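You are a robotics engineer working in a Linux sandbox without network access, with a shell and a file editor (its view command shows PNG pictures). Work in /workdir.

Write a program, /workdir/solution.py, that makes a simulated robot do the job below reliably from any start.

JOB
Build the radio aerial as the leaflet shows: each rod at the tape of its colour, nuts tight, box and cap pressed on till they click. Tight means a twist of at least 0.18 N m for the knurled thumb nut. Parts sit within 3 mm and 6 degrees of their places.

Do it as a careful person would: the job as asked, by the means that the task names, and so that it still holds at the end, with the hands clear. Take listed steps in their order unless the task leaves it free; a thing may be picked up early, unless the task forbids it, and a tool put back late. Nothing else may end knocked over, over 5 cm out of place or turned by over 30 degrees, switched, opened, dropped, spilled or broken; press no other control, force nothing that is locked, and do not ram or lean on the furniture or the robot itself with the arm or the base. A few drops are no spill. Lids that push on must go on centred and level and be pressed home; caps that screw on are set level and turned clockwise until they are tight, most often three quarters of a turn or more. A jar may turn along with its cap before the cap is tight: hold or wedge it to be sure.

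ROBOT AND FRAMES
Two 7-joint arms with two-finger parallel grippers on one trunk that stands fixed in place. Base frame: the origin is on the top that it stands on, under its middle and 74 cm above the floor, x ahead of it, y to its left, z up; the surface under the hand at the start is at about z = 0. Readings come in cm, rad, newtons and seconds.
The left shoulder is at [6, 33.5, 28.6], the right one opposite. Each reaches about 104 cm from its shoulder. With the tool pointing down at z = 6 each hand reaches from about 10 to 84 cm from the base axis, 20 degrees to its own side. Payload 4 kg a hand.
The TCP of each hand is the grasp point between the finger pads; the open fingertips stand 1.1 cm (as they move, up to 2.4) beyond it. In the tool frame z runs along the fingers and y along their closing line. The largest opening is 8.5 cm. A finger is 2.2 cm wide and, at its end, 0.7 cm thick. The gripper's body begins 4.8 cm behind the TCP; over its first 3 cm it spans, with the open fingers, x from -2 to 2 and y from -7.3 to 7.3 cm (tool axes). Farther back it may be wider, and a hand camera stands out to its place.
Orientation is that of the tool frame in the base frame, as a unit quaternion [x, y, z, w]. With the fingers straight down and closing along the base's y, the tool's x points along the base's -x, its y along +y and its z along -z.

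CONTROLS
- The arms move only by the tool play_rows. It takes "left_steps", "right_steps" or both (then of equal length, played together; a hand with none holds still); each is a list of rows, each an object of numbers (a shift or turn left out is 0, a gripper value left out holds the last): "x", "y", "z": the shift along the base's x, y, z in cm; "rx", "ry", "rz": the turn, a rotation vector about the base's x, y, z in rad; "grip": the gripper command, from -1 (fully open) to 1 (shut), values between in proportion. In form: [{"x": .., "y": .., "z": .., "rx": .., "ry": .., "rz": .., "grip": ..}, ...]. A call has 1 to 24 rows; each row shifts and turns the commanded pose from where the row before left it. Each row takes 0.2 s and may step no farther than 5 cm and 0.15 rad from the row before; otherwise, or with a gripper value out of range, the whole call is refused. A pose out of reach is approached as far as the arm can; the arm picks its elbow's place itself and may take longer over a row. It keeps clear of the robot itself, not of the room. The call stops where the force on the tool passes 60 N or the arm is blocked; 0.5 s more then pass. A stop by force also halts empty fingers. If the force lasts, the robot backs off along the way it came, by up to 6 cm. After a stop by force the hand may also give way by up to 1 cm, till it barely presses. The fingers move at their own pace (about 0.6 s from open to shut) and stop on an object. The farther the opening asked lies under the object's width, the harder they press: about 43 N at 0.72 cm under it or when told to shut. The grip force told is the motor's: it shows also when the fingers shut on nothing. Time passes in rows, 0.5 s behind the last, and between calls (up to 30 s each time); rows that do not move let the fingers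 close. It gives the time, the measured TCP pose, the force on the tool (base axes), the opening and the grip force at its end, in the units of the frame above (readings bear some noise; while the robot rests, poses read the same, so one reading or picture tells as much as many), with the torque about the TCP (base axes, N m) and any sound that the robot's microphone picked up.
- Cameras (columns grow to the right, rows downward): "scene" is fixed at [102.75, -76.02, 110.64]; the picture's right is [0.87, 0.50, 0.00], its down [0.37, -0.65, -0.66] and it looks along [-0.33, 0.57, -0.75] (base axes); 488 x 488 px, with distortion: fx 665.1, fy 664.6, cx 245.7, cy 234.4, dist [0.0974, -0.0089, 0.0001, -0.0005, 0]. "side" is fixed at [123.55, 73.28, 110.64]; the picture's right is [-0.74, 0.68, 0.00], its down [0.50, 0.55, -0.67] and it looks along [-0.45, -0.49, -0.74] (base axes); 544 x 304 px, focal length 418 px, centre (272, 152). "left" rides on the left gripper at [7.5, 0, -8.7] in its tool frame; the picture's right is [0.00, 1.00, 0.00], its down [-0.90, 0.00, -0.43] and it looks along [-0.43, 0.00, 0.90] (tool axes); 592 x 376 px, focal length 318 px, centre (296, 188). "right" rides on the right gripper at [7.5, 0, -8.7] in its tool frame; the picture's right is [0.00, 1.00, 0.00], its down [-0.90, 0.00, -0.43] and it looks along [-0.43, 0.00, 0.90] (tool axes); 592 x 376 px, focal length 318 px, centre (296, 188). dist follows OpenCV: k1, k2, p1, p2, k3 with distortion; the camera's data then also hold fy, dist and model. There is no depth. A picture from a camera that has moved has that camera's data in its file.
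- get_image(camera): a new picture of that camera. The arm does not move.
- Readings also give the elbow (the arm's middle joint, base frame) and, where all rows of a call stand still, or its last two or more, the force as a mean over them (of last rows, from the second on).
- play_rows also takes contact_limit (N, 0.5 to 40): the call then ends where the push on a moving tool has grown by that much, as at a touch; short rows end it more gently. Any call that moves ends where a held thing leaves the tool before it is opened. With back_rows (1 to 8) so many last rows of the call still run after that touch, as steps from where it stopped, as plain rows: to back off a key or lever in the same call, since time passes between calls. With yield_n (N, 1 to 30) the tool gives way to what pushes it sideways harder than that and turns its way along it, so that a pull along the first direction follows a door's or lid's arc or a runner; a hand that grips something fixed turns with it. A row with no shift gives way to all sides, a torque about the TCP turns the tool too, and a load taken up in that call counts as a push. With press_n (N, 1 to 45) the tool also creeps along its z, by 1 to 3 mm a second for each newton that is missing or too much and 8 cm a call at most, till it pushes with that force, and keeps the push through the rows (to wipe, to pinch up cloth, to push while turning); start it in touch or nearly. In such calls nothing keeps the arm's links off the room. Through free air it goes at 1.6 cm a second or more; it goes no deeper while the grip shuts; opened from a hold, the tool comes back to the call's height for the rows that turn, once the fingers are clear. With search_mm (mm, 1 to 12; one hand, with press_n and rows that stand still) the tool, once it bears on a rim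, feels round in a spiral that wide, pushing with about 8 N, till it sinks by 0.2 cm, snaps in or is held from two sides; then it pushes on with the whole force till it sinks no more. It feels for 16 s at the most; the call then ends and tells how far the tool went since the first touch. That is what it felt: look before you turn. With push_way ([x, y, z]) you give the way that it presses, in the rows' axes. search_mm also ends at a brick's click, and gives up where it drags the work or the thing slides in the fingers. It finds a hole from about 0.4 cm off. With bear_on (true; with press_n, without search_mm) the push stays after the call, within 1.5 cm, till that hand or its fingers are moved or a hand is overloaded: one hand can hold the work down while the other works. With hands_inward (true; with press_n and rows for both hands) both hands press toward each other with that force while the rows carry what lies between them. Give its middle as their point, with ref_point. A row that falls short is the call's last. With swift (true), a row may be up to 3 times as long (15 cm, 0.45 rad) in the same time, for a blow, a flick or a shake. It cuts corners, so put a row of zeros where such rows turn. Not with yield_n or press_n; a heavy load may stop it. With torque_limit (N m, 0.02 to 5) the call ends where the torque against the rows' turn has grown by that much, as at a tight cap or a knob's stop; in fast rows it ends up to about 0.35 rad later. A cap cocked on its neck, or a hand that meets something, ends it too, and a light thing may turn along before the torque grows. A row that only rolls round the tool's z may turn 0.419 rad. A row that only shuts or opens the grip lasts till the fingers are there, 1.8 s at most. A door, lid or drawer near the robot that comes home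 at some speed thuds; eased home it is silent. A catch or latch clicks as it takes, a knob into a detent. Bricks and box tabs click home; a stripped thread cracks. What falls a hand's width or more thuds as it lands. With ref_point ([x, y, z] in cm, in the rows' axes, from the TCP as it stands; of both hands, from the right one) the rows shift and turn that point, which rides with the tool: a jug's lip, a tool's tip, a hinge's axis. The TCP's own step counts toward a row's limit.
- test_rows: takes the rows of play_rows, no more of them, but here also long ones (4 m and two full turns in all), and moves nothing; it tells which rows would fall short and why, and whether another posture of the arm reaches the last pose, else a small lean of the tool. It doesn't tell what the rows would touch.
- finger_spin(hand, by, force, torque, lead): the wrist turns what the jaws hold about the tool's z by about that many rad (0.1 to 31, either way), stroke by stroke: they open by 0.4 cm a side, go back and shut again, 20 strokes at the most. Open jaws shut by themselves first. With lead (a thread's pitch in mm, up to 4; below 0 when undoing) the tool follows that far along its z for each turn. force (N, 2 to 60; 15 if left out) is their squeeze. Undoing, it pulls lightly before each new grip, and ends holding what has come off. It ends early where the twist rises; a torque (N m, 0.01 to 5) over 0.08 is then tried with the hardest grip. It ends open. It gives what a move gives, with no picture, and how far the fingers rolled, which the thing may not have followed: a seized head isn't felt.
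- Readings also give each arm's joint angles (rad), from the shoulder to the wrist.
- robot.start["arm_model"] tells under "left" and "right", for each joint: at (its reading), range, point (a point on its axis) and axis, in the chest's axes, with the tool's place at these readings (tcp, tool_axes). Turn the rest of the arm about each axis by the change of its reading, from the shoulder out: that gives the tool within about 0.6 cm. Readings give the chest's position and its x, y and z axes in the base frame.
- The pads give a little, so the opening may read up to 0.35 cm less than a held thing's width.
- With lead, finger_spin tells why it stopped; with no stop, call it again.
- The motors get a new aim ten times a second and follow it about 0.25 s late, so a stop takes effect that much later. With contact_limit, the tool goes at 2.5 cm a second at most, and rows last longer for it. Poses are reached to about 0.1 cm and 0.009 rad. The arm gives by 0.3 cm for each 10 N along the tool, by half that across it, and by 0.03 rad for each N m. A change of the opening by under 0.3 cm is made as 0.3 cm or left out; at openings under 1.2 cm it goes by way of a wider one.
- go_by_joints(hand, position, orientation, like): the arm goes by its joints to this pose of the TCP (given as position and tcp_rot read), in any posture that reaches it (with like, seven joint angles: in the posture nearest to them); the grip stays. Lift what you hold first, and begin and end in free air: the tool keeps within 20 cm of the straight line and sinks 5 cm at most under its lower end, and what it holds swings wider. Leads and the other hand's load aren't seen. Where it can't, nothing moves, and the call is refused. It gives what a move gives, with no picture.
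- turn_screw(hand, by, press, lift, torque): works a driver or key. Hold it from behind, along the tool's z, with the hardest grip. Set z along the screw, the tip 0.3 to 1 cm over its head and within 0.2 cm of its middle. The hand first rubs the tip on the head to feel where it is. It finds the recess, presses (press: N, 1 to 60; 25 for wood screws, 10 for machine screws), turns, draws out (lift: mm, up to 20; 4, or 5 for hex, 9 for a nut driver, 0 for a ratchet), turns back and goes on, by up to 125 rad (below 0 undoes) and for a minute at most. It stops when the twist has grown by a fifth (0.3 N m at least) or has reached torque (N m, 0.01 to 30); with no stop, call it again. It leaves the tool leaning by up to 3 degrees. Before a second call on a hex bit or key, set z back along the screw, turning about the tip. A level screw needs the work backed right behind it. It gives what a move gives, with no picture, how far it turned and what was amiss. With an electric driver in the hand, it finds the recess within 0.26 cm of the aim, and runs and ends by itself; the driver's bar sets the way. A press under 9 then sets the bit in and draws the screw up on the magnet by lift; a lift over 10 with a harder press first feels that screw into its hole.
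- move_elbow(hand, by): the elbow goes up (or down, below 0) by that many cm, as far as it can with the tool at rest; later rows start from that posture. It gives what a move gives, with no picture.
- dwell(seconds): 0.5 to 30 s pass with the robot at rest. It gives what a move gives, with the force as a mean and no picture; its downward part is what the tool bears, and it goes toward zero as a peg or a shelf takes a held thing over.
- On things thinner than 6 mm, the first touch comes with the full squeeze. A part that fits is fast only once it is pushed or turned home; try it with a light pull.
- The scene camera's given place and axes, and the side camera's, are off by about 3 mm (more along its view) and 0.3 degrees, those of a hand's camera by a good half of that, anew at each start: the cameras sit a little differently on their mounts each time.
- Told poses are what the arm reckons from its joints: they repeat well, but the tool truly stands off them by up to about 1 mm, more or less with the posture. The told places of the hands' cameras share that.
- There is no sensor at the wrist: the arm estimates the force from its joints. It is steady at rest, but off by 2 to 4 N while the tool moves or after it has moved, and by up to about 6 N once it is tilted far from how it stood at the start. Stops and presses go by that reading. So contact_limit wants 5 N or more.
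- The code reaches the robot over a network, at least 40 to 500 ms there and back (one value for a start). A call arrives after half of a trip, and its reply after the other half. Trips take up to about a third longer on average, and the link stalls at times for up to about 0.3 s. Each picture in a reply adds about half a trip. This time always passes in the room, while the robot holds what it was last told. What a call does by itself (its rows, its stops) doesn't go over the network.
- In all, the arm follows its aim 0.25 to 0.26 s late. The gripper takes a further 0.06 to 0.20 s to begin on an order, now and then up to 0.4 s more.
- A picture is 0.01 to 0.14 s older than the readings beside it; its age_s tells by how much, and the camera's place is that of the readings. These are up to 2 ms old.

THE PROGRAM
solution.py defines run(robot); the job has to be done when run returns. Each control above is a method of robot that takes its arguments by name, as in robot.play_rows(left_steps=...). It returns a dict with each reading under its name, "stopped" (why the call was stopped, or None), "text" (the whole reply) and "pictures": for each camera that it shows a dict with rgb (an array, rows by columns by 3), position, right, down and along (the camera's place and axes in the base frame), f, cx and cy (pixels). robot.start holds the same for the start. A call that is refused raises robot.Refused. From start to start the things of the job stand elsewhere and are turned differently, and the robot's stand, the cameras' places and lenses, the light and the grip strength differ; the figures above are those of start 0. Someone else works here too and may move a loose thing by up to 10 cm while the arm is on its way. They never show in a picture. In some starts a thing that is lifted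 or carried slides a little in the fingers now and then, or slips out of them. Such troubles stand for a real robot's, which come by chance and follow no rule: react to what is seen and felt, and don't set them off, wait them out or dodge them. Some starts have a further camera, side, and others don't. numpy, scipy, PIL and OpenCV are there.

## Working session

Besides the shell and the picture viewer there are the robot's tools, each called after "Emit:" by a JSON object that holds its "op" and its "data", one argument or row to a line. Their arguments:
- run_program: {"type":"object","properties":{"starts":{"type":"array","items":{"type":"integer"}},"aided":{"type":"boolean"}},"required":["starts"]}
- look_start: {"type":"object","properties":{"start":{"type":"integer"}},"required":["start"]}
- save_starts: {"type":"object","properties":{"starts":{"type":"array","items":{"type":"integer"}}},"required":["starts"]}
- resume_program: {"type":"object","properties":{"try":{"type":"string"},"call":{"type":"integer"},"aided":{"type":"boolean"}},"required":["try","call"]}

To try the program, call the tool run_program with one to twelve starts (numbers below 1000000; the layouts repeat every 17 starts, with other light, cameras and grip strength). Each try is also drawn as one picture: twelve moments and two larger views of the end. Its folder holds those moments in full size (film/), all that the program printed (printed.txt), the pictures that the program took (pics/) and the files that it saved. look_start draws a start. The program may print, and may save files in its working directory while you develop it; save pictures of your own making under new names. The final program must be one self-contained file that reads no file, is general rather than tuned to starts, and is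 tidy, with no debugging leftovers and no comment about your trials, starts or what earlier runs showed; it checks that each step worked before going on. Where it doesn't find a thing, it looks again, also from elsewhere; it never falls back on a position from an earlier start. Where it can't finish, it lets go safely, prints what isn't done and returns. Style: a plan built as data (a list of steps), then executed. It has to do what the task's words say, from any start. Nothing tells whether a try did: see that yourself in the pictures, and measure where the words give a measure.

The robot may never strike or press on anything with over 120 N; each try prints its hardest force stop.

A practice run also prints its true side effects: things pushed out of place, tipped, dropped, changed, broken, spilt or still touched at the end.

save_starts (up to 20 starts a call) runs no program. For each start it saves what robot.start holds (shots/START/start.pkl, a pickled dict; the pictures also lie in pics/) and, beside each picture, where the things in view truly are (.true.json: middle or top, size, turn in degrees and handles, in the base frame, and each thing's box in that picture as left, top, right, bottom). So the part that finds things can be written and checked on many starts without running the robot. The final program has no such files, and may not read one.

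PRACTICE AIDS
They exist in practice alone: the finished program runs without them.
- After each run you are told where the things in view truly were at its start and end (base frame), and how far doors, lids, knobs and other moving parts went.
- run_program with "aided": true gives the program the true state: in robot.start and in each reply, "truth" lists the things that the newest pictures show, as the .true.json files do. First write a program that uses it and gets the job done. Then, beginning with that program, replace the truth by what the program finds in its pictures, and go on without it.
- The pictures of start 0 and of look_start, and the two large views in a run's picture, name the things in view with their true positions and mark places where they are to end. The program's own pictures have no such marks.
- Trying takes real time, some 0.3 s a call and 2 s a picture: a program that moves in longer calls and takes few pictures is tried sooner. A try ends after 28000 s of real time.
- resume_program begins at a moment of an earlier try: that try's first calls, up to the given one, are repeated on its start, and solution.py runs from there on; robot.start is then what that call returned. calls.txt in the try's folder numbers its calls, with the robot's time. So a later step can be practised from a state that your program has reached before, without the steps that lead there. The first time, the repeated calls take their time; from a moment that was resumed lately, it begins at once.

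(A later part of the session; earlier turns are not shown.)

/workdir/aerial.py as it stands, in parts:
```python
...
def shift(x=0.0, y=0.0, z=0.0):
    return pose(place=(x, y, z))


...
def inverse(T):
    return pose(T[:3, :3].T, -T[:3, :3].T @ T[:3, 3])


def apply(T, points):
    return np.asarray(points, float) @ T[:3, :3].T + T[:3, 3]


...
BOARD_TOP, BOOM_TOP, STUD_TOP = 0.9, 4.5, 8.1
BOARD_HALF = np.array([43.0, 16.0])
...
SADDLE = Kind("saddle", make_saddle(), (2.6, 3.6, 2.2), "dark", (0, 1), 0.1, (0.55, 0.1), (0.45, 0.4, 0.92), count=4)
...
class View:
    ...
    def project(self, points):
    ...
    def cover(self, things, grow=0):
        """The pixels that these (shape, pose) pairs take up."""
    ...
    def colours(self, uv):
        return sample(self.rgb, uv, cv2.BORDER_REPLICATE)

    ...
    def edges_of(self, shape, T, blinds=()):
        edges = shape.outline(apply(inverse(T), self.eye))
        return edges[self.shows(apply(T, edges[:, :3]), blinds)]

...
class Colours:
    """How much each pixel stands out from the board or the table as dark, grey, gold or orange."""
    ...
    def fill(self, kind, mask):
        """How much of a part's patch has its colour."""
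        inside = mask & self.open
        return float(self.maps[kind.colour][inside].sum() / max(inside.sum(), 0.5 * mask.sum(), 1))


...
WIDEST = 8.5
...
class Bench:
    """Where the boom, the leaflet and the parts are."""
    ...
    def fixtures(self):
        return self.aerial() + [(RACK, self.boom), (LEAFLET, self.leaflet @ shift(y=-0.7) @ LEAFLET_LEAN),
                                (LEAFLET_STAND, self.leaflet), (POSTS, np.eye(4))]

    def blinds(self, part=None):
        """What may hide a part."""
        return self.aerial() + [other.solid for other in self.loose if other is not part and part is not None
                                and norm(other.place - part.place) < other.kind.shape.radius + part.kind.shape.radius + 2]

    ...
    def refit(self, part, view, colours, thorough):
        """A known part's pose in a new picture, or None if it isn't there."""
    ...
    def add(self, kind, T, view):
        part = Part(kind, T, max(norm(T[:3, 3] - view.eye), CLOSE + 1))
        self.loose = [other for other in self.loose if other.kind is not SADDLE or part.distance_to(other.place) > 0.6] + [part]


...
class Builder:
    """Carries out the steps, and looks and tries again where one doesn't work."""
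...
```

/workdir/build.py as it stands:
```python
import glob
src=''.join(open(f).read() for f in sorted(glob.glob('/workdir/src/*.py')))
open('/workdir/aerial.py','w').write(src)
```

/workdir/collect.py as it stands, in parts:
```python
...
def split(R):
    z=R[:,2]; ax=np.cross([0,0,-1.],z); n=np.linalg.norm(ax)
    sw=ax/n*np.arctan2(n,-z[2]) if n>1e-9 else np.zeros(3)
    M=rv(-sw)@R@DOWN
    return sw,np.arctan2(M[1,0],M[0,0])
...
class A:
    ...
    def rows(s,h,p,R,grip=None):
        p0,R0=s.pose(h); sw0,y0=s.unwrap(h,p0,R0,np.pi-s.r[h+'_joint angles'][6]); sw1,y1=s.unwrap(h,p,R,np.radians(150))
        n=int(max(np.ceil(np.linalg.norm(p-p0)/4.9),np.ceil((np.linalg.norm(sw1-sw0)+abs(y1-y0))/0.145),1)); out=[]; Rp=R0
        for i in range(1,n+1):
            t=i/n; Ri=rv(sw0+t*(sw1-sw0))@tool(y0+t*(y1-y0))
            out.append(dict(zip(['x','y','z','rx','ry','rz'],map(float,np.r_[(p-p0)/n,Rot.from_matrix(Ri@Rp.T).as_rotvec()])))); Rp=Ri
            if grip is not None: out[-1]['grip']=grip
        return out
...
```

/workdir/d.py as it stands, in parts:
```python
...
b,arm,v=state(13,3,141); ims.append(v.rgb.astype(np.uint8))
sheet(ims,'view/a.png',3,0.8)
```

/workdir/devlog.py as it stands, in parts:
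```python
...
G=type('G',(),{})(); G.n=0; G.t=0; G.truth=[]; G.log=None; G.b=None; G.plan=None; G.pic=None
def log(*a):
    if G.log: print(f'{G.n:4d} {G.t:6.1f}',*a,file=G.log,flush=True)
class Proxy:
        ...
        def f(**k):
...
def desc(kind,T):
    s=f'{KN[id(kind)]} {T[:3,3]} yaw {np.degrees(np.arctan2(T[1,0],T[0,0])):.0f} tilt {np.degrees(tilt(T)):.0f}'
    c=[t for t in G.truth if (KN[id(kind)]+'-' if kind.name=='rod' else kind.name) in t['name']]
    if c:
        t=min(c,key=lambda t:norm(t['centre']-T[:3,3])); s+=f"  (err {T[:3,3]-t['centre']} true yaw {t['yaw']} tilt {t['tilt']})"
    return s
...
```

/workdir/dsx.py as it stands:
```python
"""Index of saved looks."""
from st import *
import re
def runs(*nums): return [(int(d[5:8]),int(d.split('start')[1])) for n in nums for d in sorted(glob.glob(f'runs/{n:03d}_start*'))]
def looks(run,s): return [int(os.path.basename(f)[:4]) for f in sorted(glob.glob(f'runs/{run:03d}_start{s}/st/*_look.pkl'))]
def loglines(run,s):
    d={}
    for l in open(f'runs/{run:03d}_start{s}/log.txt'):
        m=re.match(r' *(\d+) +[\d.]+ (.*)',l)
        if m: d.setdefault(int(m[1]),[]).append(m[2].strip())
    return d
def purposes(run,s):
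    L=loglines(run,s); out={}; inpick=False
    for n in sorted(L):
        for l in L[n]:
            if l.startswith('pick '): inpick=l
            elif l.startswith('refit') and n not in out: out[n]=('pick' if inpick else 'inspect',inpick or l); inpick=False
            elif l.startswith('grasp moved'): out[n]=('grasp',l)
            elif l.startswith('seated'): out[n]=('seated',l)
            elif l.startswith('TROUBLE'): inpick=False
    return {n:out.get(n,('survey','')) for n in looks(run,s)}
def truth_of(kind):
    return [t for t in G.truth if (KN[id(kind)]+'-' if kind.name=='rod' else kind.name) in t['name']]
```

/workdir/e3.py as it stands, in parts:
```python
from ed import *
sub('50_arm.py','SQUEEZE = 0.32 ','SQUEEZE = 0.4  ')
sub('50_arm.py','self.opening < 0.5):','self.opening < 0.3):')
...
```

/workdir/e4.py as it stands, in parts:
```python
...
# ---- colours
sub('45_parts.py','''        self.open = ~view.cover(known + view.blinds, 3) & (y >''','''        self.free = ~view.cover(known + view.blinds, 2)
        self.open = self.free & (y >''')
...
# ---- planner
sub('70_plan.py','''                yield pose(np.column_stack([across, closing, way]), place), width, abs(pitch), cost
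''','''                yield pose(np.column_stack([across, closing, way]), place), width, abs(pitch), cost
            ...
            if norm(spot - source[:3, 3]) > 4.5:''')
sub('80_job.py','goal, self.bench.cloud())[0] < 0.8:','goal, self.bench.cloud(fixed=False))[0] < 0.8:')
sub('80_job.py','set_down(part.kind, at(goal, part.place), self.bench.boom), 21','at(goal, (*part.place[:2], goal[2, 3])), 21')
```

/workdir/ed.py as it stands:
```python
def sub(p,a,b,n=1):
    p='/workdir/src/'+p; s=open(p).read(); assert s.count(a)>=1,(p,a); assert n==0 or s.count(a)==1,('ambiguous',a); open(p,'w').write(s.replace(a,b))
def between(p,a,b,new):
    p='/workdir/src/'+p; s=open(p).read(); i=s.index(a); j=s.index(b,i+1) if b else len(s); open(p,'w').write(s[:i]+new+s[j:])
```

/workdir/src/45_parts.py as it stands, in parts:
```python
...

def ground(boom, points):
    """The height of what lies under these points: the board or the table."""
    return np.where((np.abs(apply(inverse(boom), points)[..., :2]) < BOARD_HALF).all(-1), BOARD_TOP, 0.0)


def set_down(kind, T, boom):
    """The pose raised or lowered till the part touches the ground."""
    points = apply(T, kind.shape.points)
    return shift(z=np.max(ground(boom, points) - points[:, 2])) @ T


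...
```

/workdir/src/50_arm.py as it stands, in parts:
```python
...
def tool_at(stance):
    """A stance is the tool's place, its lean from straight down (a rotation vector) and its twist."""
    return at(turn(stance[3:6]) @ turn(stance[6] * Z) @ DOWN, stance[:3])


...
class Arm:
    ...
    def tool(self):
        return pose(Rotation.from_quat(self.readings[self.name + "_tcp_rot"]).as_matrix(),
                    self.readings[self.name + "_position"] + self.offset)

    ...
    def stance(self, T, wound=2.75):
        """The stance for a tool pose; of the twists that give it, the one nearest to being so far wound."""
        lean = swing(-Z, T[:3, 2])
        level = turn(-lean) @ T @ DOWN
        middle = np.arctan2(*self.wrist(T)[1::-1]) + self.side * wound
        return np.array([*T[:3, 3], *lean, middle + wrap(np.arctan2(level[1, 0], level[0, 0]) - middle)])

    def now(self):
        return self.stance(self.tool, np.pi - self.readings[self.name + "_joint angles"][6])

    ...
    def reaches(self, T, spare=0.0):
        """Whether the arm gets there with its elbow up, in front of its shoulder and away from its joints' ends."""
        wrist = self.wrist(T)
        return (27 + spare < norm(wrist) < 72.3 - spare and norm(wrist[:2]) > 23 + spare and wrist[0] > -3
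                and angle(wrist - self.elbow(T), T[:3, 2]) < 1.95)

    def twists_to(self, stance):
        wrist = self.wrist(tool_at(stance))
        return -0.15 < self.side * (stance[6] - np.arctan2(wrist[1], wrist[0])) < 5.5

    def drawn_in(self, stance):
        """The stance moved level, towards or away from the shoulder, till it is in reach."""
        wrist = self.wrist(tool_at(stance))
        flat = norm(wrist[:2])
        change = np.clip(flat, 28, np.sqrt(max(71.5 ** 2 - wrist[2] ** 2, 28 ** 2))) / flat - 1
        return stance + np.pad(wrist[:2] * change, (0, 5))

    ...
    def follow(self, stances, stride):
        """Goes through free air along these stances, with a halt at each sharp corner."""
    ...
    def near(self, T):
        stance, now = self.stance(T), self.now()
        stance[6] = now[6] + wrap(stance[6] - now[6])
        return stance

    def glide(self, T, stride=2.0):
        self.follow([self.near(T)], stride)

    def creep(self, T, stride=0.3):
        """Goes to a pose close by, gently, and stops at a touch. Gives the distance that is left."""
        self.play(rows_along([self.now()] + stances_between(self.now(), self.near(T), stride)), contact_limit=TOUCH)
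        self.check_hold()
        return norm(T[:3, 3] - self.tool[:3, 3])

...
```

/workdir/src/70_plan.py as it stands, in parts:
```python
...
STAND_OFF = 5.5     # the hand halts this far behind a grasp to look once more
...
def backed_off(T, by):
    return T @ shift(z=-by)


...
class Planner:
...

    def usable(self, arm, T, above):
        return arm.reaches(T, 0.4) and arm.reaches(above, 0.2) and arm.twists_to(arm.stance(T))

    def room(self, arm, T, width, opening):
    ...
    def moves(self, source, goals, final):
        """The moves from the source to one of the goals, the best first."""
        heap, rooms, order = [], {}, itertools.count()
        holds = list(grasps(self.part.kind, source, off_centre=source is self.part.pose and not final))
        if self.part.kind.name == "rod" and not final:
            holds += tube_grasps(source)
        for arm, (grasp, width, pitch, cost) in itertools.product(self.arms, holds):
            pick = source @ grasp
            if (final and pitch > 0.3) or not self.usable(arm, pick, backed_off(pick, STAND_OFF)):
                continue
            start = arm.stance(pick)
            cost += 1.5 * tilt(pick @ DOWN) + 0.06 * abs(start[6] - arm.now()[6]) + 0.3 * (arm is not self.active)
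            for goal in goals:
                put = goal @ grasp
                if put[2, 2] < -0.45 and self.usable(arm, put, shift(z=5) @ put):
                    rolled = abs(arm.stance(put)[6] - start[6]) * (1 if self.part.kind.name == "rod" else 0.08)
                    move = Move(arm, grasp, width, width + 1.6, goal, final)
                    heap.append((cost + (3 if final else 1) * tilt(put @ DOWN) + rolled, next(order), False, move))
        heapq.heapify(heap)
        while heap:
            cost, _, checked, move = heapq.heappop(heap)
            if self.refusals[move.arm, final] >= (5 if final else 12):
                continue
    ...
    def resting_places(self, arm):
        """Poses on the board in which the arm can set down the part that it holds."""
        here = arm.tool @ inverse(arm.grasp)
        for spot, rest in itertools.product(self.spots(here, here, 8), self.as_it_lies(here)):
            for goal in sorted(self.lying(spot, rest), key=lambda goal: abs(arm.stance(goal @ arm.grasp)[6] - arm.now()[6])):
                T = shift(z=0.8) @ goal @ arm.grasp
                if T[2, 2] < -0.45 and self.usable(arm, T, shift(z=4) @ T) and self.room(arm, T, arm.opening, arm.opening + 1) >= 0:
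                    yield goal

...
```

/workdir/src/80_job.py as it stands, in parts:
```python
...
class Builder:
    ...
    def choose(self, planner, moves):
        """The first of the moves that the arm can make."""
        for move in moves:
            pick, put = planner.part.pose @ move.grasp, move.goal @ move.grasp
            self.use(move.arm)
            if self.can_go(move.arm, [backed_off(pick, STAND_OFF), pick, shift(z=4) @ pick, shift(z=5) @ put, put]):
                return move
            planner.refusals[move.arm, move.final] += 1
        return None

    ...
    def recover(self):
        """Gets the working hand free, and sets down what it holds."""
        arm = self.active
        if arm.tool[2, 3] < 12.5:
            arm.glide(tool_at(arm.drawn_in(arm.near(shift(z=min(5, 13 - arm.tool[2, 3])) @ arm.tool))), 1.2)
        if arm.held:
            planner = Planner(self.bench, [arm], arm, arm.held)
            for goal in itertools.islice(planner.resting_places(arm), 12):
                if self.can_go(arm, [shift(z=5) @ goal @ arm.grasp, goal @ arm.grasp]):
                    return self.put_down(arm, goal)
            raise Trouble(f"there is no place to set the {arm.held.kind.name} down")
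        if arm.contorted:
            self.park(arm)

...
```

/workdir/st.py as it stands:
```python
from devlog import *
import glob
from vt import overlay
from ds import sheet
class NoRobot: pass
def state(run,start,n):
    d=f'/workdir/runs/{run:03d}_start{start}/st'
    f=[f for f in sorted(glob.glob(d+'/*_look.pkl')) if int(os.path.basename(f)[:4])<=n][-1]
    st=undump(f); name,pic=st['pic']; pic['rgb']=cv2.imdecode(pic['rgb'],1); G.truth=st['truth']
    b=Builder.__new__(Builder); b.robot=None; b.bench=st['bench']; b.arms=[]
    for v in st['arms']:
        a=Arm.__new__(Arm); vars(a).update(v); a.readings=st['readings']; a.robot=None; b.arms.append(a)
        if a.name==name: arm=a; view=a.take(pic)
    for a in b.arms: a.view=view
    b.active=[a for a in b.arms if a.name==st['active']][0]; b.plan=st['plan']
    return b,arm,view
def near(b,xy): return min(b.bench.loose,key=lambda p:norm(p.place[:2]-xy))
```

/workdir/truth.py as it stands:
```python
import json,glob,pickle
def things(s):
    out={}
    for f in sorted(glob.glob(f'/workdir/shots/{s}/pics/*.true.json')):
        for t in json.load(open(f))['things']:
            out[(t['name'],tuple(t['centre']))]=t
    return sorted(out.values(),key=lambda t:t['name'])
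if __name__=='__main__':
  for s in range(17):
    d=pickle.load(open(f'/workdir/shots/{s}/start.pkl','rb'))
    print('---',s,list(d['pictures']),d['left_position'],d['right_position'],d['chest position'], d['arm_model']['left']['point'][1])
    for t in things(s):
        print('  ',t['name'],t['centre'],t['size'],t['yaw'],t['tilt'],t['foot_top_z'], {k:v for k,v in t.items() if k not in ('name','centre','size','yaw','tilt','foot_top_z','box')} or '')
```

```bash
cd /workdir && cat > /tmp/e.py <<'EOF'
from ed import *
sub('70_plan.py','''    def usable(self, arm, T, above):
        return arm.reaches(T, 0.4) and arm.reaches(above, 0.2) and arm.twists_to(arm.stance(T))
''','''    def usable(self, arm, T, lift):
        return (arm.reaches(T, 0.4) and arm.reaches(backed_off(T, STAND_OFF), 0.2) and arm.reaches(shift(z=lift) @ T, 0.2)
                and arm.twists_to(arm.stance(T)))
''')
sub('70_plan.py','self.usable(arm, pick, backed_off(pick, STAND_OFF))','self.usable(arm, pick, 0)')
sub('70_plan.py','self.usable(arm, put, shift(z=5) @ put)','self.usable(arm, put, 5)')
sub('70_plan.py','self.usable(arm, T, shift(z=4) @ T)','self.usable(arm, T, 4)')
sub('80_job.py','shift(z=5) @ put, put]):','shift(z=5) @ put, put, backed_off(put, 4.5)]):')
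sub('80_job.py','''            arm.glide(tool_at(arm.drawn_in(arm.near(shift(z=min(5, 13 - arm.tool[2, 3])) @ arm.tool))), 1.2)
''','''            arm.rise(min(5, 13 - arm.tool[2, 3]))
''')
sub('50_arm.py','''    def creep(self, T, stride=0.3):''','''    def rise(self, by):
        """Goes up, and draws in or leans less where that is needed to stay in reach."""
        goals = [self.drawn_in(self.now() * (1, 1, 1, lean, lean, lean, 1) + np.pad(by * Z, (0, 4))) for lean in (1, 0.8, 0.6, 0.3, 0)]
        self.follow([next((goal for goal in goals if self.reaches(tool_at(goal))), goals[-1])], 1.2)

    def creep(self, T, stride=0.3):''')
EOF
PYTHONPATH=. python3 /tmp/e.py && python3 build.py && cat > /tmp/v.py <<'EOF'
from st import *
ims=[]
for n in (26,29):
    b,arm,view=state(17,38,n); p=near(b,(58.6,-34.7)); col=Colours(view,b.bench.boom,b.bench.fixtures())
    cred=Bench.credible
    def c(self,kind,found,view,colours,blinds,familiar=False):
        r=cred(self,kind,found,view,colours,blinds,familiar)
        print(n,desc(kind,found.pose),f'share {found.share:.2f} fill {colours.fill(kind,view.cover([(kind.shape,found.pose)])):.2f}',r,familiar); G.f=found; return r
    Bench.credible=c
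    b.bench.refit(p,view,col,True); Bench.credible=cred
    im=view.rgb.astype(np.uint8).copy(); uv=view.project(p.place).astype(int)
    crop=lambda im: cv2.resize(im[max(uv[1]-70,0):uv[1]+70,max(uv[0]-90,0):uv[0]+90],None,fx=3,fy=3,interpolation=cv2.INTER_CUBIC)
    a=crop(im); d=crop(np.repeat((col.maps['dark']*col.open*255).astype(np.uint8)[...,None],3,2))
    o=a.copy()
    for q in view.project(apply(G.f.pose,view.edges_of(SADDLE.shape,G.f.pose,b.bench.blinds(p))[:,:3])): cv2.circle(o,tuple(((q+0.5-(max(uv[0]-90,0),max(uv[1]-70,0)))*3).astype(int)),1,(0,255,0),-1)
    ims.append(np.hstack([a,o,d]))
cv2.imwrite('view/a.png',np.vstack(ims)[...,::-1])
EOF
PYTHONPATH=. python3 /tmp/v.py
```

```text
Traceback (most recent call last):
  File "/tmp/v.py", line 1, in <module>
    from st import *
  File "/workdir/st.py", line 1, in <module>
    from devlog import *
  File "/workdir/devlog.py", line 3, in <module>
    import numpy as np, cv2
ModuleNotFoundError: No module named 'cv2'
```

View /workdir/view/a.png

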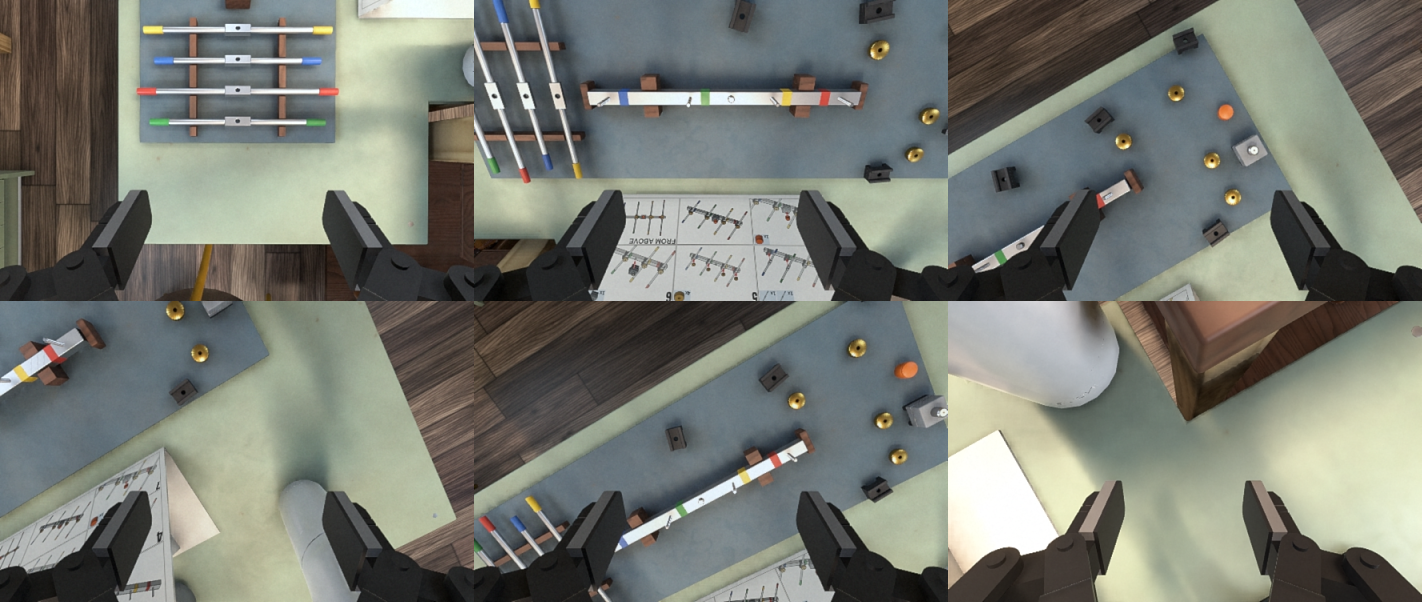

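```bash
cd /workdir && cp /tmp/v.py w1.py && python3 w1.py
```

```text
26 saddle [ 58.623 -34.402   2.336] yaw 165 tilt 17  (err [0.023 0.298 0.736] true yaw -15.0 tilt 17) share 0.68 fill 0.86 False False
29 saddle [ 58.613 -34.375   2.339] yaw 165 tilt 17  (err [0.013 0.325 0.739] true yaw -15.0 tilt 17) share 0.69 fill 0.84 False False
```

View /workdir/view/a.png

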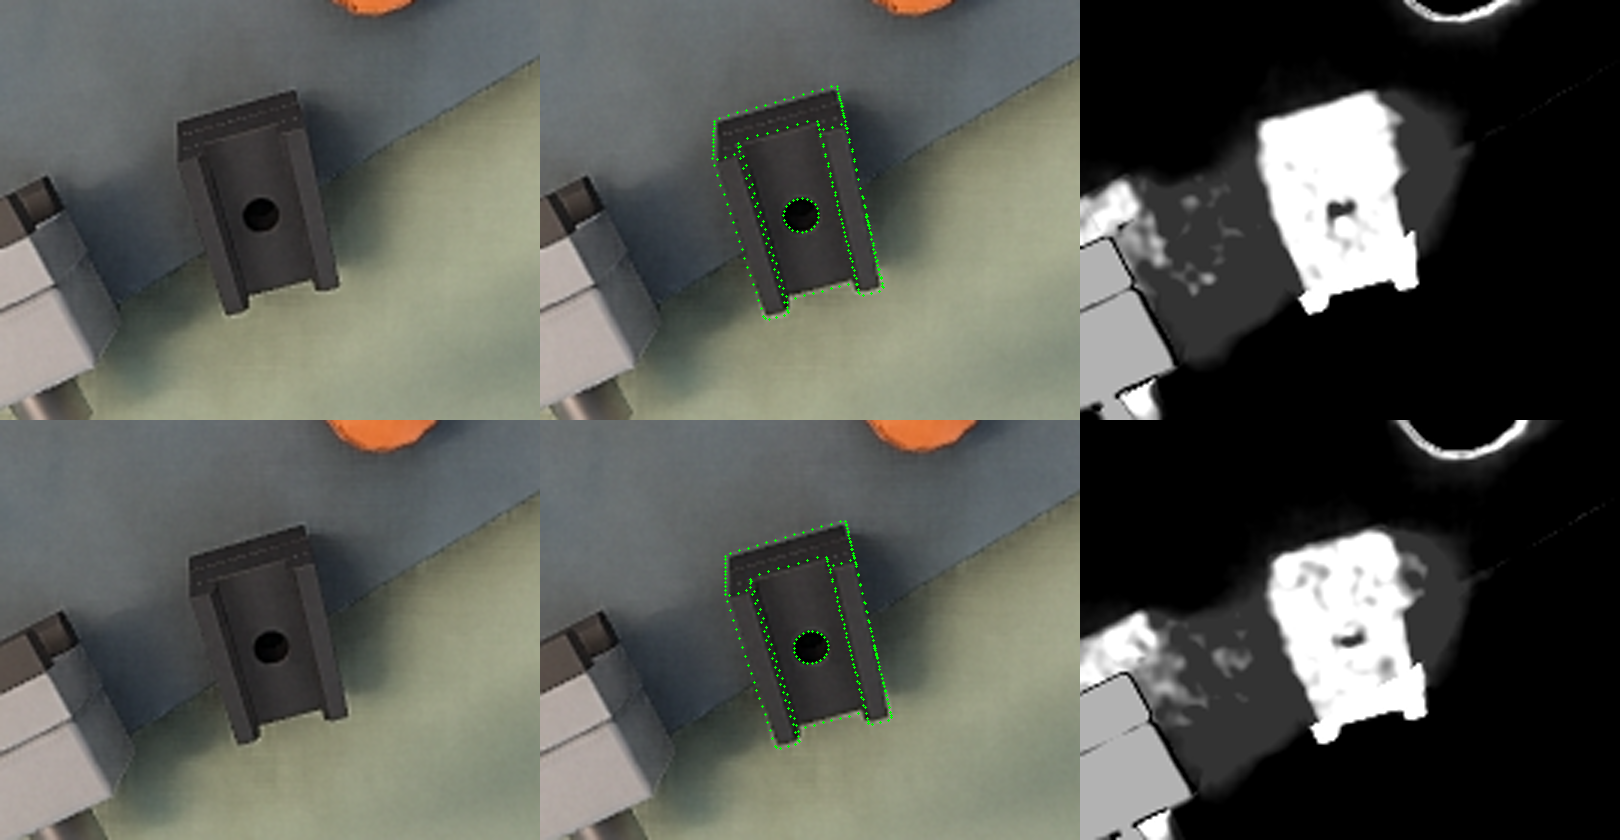

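```bash
cd /workdir && cat > e.py <<'EOF'
from ed import *
sub('45_parts.py','''def ground(boom, points):
    """The height of what lies under these points: the board or the table."""
    return np.where((np.abs(apply(inverse(boom), points)[..., :2]) < BOARD_HALF).all(-1), BOARD_TOP, 0.0)
''','''def ground(boom, points, inset=0.0):
    """The height of what lies under these points: the board or the table."""
    return np.where((np.abs(apply(inverse(boom), points)[..., :2]) < BOARD_HALF - inset).all(-1), BOARD_TOP, 0.0)
''')
sub('45_parts.py','''    """The pose raised or lowered till the part touches the ground."""
    points = apply(T, kind.shape.points)
    return shift(z=np.max(ground(boom, points) - points[:, 2])) @ T''','''    """The pose raised or lowered till the part touches the ground. The board's very rim isn't known well enough to count."""
    points = apply(T, kind.shape.points)
    return shift(z=np.max(ground(boom, points, 0.45) - points[:, 2])) @ T''')
EOF
python3 e.py && python3 build.py && python3 w1.py; cat ev1.py | head -50; cat falses.py
```

```text
26 saddle [ 58.572 -34.475   1.637] yaw -15 tilt 17  (err [-0.028  0.225  0.037] true yaw -15.0 tilt 17) share 0.69 fill 0.91 True False
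29 saddle [ 58.563 -34.461   1.634] yaw 165 tilt 17  (err [-0.037  0.239  0.034] true yaw -15.0 tilt 17) share 0.70 fill 0.89 True False
"""Candidates at all colour spots, with features and truth."""
from dsx import *
from multiprocessing import Pool
def feats(bench,kind,f,view,col,free):
    T=f.pose; out=kind.shape.outline(apply(inverse(T),view.eye)); uv,nrm,ln=view.trace(out,T); ln=counted_once(uv,nrm,ln)
    ok=view.shows(apply(T,out[:,:3]),bench.aerial())&(sample(free.astype(np.float32),uv)[:,0]>0.5 if 0 else sample(free.astype(np.float32),uv[:,None])[:,0]>0.5)
    miss,clear=view.snap(uv,nrm,2); good=clear*np.exp(-0.5*(miss/0.7)**2)
    own=np.sum((good*ln)[ok])/max(ln[ok].sum(),1); m=view.cover([(kind.shape,T)])
    return dict(share=f.share,own=own,shown=ln[ok].sum()/ln.sum(),cm=ln[ok].sum()/view.scale(T[:3,3]),fill=col.fill(kind,m),clash=bench.clashes(kind,T),
                dark=float(col.raw_dark[m&col.open].mean()) if (m&col.open).any() and hasattr(col,'raw_dark') else 0)
def one(a):
    run,s,n,p=a; b,arm,view=state(run,s,n); bench=b.bench
    if n<=22:
        bb,_,_=state(run,s,[k for k in looks(run,s) if k>22][0]); bench=bb.bench
    rods=[q.solid for q in bench.loose if q.kind.name=='rod']
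    col=Colours(view,bench.boom,bench.fixtures()); free=~view.cover(bench.aerial()+view.blinds,2); rows=[]
    for kind in (BOX,CAP,NUT,SADDLE):
        for sc,pixel in col.spots(kind,view.cover(rods,2))[:7]:
            f=search_part(kind,view,np.array(pixel),bench.boom,bench.aerial())
            c=[t for t in G.truth if any(k in t['name'] for k in('saddle','nut','box','cap'))]
            t=min(c,key=lambda t:norm(t['centre']-f.pose[:3,3])) if c else None
            e=norm(t['centre']-f.pose[:3,3]) if t else 99
            rows.append(dict(run=run,s=s,n=n,p=p,kind=kind.name,spot=float(sc),T=f.pose,err=e,on=t['name'].split()[-1] if e<2.6 else None,id=tuple(t['centre']) if t else None,ttilt=t and t['tilt'],tilt=np.degrees(tilt(f.pose)),d=norm(view.eye-f.pose[:3,3]),**feats(bench,kind,f,view,col,free)))
    return rows
if __name__=='__main__':
    jobs=[]
    for run,s in runs(13,14):
        P=purposes(run,s); k=0
        for n,(p,l) in P.items():
            if 8<=n<=22 and p=='survey' and state(run,s,n)[2].eye[2]<60 and undump(f'runs/{run:03d}_start{s}/st/{n:04d}_look.pkl')['pic'][0] in('left','right'): jobs.append((run,s,n,p))
            elif p in('inspect','pick') and not re.search('(red|yellow|green|blue) \[',l):
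                k+=1
                if k%3==s%3: jobs.append((run,s,n,p))
    print(len(jobs))
    with Pool(2) as pool: rows=sum(pool.map(one,jobs,4),[])
    pickle.dump(rows,open('ev1.pkl','wb')); print(len(rows))
import re,sys,glob
import numpy as np
for f in sorted(glob.glob('runs/%s_start*/log.txt'%sys.argv[1])):
    for l in open(f):
        if '+ new' in l:
            m=re.search(r'new (\w+) \[(.*?)\].*?err \[(.*?)\]',l)
            if not m: print(f[5:-8],l[:100].rstrip(),'NO TRUTH'); continue
            e=np.array(m[3].split(),float)
            if np.linalg.norm(e)>1.3: print(f[5:-8],l.split()[0],m[1],m[2],'err %.0f'%np.linalg.norm(e))
```

```bash
cd /workdir && python3 - <<'EOF'
import glob,re
import numpy as np
for f in sorted(glob.glob('runs/0*_start*/log.txt')):
    L=open(f).read().split('\n')
    for i,l in enumerate(L):
        if 'TROUBLE' in l and 'slipped' in l:
            calls=[k for k in L[max(i-30,0):i] if '. play_r' in k]
            P=[(float(k.split()[1]),np.array(re.search(r'p \[(.*?)\]',k)[1].split(),float),float(re.search(r' g ([\d.]+)',k)[1])) for k in calls]
            j=len(P)-2
            while j>0 and P[j-1][2]>5: j-=1
            print(f[5:-8],l.split()[0],l.split()[4],'after %.1f s'%(P[-1][0]-P[j][0]),'moved',(P[-1][1]-P[j][1]).round(1),'calls',len(P)-1-j)
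EOF
grep -h "grasp moved" runs/01[347]*/log.txt | python3 -c "
import sys,re,numpy as np
n=0
for l in sys.stdin:
    m=re.findall(r'\[(.*?)\]',l); d=np.array(m[0].split(),float); r=np.array(m[1].split(),float); n+=1
    if np.abs(d).max()>0.2 or np.abs(r).max()>4: print(l[:150].rstrip())
print(n)"
```

```text
 202  366.9   grasp moved [ 0.02 -0.01 -0.28] [-0.03  1.13 -0.16] green [58.01 13.01 10.25] yaw 91 tilt 1  (err [-0.19 -0.09 -0.25] true yaw 90.0 tilt
 146  246.6   grasp moved [-0.22 -0.01 -0.  ] [-0.02 -0.12 -0.05] yellow [ 48.55 -11.97   9.84] yaw 45 tilt 0  (err [-0.25  0.13 -0.46] true yaw 45.0
 173  278.2   grasp moved [ 0.25 -0.01 -0.34] [0.01 2.51 0.04] yellow [ 48.84 -12.49   9.56] yaw 45 tilt 2  (err [-0.06  0.01 -0.14] true yaw 45.0 til
 216  335.9   grasp moved [ 0.12 -0.02 -0.28] [-0.06  0.69  0.05] blue [65.81  4.68 10.37] yaw 45 tilt 1  (err [ 0.01 -0.02 -0.13] true yaw 45.0 tilt
 354 1062.2   grasp moved [-0.05  0.01  0.1 ] [0.04 6.11 0.01] nut [55.88  6.35  6.45] yaw 15 tilt 6  (err [-0.12  0.05 -0.05] true yaw 10.0 tilt 6)
  73  157.7   grasp moved [-0.34 -0.    1.03] [ -0.01 -15.42   0.04] saddle [47.84  1.03  6.08] yaw -151 tilt 105  (err [ 0.04  0.03 -1.02] true yaw 3
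 264  538.1   grasp moved [ 0.02 -0.01 -0.32] [-0.07  0.62 -0.14] yellow [48.1  -4.07 10.29] yaw 90 tilt 1  (err [-0.2  -0.07 -0.31] true yaw 90.0 til
  93  175.5   grasp moved [-0.17 -0.    0.05] [ -0.19 -11.25   0.26] saddle [47.88  6.74  6.87] yaw 29 tilt 11  (err [-0.22 -0.16 -0.03] true yaw -151
 511 1524.3   grasp moved [ 0.17 -0.03 -0.16] [-0.05  6.49  0.06] cap [ 50.75 -17.89   6.74] yaw 90 tilt 7  (err [-0.15 -0.09 -0.06] true yaw -108.0 t
 282  844.1   grasp moved [0.06 0.   0.1 ] [0.03 5.47 0.  ] nut [58.15 22.68 10.08] yaw -0 tilt 5  (err [ 0.15 -0.12 -0.02] true yaw 34.0 tilt 6)
 166  353.8   grasp moved [-0.19  0.07  0.57] [ 0.18 -4.25  0.13] yellow [71.58 10.85  4.82] yaw 44 tilt 4  (err [-0.12  0.05 -0.58] true yaw 45.0 til
  64  132.7   grasp moved [-0.04 -0.01 -0.09] [ -0.13 -11.21   0.09] saddle [ 47.82 -10.81   4.73] yaw 29 tilt 11  (err [-0.08  0.09  0.03] true yaw -
  83  165.0   grasp moved [-0.43 -0.01  0.73] [ 0.1  -0.14 -0.07] saddle [58.01  1.5   8.85] yaw 90 tilt 0  (err [ 0.01  0.2  -0.15] true yaw -91.0 ti
384Traceback (most recent call last):
  File "<stdin>", line 8, in <module>
TypeError: 'NoneType' object is not subscriptable
```

```bash
cd /workdir && python3 - <<'EOF'
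import glob,re
import numpy as np
for f in sorted(glob.glob('runs/0*_start*/log.txt')):
    L=open(f).read().split('\n')
    for i,l in enumerate(L):
        if 'TROUBLE' in l and 'slipped' in l:
          try:
            calls=[k for k in L[max(i-30,0):i] if '. play_r' in k]
            P=[(float(k.split()[1]),np.array(re.search(r'p \[(.*?)\]',k)[1].split(),float),float(re.search(r' w ([\d.]+)',k)[1]),k) for k in calls]
            j=len(P)-2
            while j>0 and abs(P[j-1][2]-P[j][2])<0.3: j-=1
            print(f[5:-8],l.split()[0],l.split()[4],'after %.1f s'%(P[-1][0]-P[j][0]),'moved',(P[-1][1]-P[j][1]).round(1),'calls',len(P)-1-j)
          except Exception as e: print(f,e)
EOF
ls -d runs/0*_start*/log.txt | wc -l; ./L 17 38 76 92 c | cut -c1-170
```

```text
013_start3 80 saddle after 4.7 s moved [-7.5 16.6  8.1] calls 2
013_start3 136 saddle after 1.7 s moved [-0.1 -0.   4.5] calls 1
014_start21 177 rod after 3.2 s moved [ 0.  -1.5 10.2] calls 2
014_start21 245 rod after 3.9 s moved [  0.  -11.5  10.3] calls 2
014_start24 231 rod after 2.9 s moved [-0.  0. 10.] calls 2
014_start28 100 saddle after 4.5 s moved [-5.  16.   8.1] calls 2
015_start28 100 saddle after 4.3 s moved [-4.9 15.7  8.2] calls 2
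017_start38 209 rod after 1.6 s moved [0.  0.  2.8] calls 1
25
  76  152.3    . play_r r 9  p [ 58.65 -36.82   9.19] F [2.3, -0.6, -3.8] w 5.24 g 0.0 q7 0.281  
  77  152.3   refit saddle [ 58.9  -34.78   2.25] yaw 165 tilt 17  (err [ 0.3  -0.08  0.65] true yaw -15.0 tilt 17) share 0.78
  78  153.9    . play_r r 2  p [ 58.32 -36.8    8.84] F [-0.3, -0.1, -1.5] w 5.24 g 0.1 q7 0.316  
  79  156.9    . play_r r 12 {'contact_limit': 6.0} p [ 58.62 -35.5    4.06] F [-0.6, 1.4, -1.3] w 5.24 g 0.1 q7 0.342  
  80  158.1    . play_r r 1  p [ 58.63 -35.51   4.08] F [0.9, 0.7, -1.7] w 3.6 g 18.3 q7 0.337  
  81  159.6    . play_r r 4  p [ 58.66 -35.51   6.9 ] F [0.9, 0.3, -1.7] w 3.6 g 18.5 q7 0.305  
  81  159.6  > thread_on
  82  165.0    . play_r r 22  p [57.91  1.   11.58] F [0.7, 0.3, -1.3] w 3.6 g 18.6 q7 -1.848  
  83  165.0   grasp moved [-0.43 -0.01  0.73] [ 0.1  -0.14 -0.07] saddle [58.01  1.5   8.85] yaw 90 tilt 0  (err [ 0.01  0.2  -0.15] true yaw -91.0 tilt 1)
  83  165.0   track True boom [58.03  8.1  -0.03] yaw 89.93 true [58.0, 8.0, 5.3] 90.0 0
  84  166.9    . play_r r 4 {'contact_limit': 6.0} p [57.87  0.5  12.01] F [-1.4, -0.6, -2.2] w 3.6 g 18.1 q7 -1.84  
  85  168.0    . play_r r 2 {'contact_limit': 6.0} p [57.95  0.66 11.84] F [0.7, -1.1, -0.5] w 3.6 g 18.8 q7 -1.841  
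  86  169.2    . play_r r 3 {'contact_limit': 6.0} p [57.91  0.64 11.36] F [1.9, -0.8, -0.9] w 3.6 g 17.8 q7 -1.829  
  87  171.5    . play_r r 8 {'contact_limit': 6.0} p [57.9   0.58 10.5 ] F [1.4, -0.1, -1.6] w 3.6 g 18.5 q7 -1.826  
  88  175.1    . play_r r 15 {'contact_limit': 6.0} p [57.9   0.62  7.67] F [0.1, 0.3, -2.1] w 3.6 g 18.6 q7 -1.812  
  89  176.1    . play_r r 1  p [57.9   0.62  7.65] F [0.0, 0.2, -2.0] w 4.64 g 0.0 q7 -1.812  
  90  177.6    . play_r r 4  p [57.95  0.63 12.15] F [0.3, -0.5, -0.5] w 4.64 g 0.1 q7 -1.836  
  91  177.6   track True boom [57.99  8.12  0.  ] yaw 89.96 true [58.0, 8.0, 5.3] 90.0 0
  91  177.6   seated local [-7.02 -0.02  4.72] saddle [58.    1.1   4.72] yaw 90 tilt 0  (err [ 0.    0.2  -0.08] true yaw -90.0 tilt 0)
  91  177.6 ==== STEP saddle at the green tape cpu 50
```

```bash
cd /workdir && cat > stress.py <<'EOF'
"""Dev only: drops parts at random points of their carry."""
from devlog import *
def setup(chance,noscrew=True,seed=0):
    rng=np.random.default_rng(seed+int(os.getcwd().split('start')[-1])); done=set(); S=type('S',(),{})(); S.step=None
    do=Builder.do
    def do2(self,step):
        S.step=step
        try: return do(self,step)
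        except LookupError as e:
            log('GAVE UP',step.name,e); print('GAVE UP',step.name,e)
            if step.kind.name in('saddle','rod','box'): raise
    Builder.do=do2
    travel=Builder.travel
    def travel2(self,arm,T):
        if arm.held and S.step not in done:
            done.add(S.step)
            if rng.random()<chance[arm.held.kind.name]:
                play=arm.play
                def play2(rows,**k):
                    del arm.play
                    n=int(rng.uniform(0.05,0.8)*len(rows)); log('DROP',arm.held.kind.name,n,'of',len(rows))
                    g=float(1-2*(arm.opening+0.7)/WIDEST)
                    return play(rows[:n]+[{**r,'grip':g} for r in rows[n:n+2]])
                arm.play=play2
        return travel(self,arm,T)
    Builder.travel=travel2
    if noscrew: Builder.screw=lambda self,step: None
EOF
cat > solution.py <<'EOF'
import os,sys
os.environ["OMP_NUM_THREADS"]=os.environ["OPENBLAS_NUM_THREADS"]="1"
sys.path.insert(0,"/workdir")
import devlog,stress
def run(robot):
    stress.setup(dict(saddle=0.4,rod=0.6,nut=0.6,box=0.7,cap=0.7))
    devlog.run(robot)
EOF
python3 mock.py 0 1 4 | cut -c1-300
```

```text
1 cpu 12 robot 638 calls 319  |S r |S l(17/0) |S r |S l |R l*(0/15) l(15/15) |R l(21/15) |R l*(33/30) l(15/15) |R l(21/15) |N r |N l |N l |N l(15/15) |B l*(45/45) l |C l(15/15)
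4 cpu 11 robot 605 calls 314  |S r(17/0) |S r |S r*(2/30) r |S r* l |R l(15/0) |R l(15/0) |R l(15/0) |R l(15/0) |N r |N r |N r |N l(15/15) |B r*(60/30) r |C r
```

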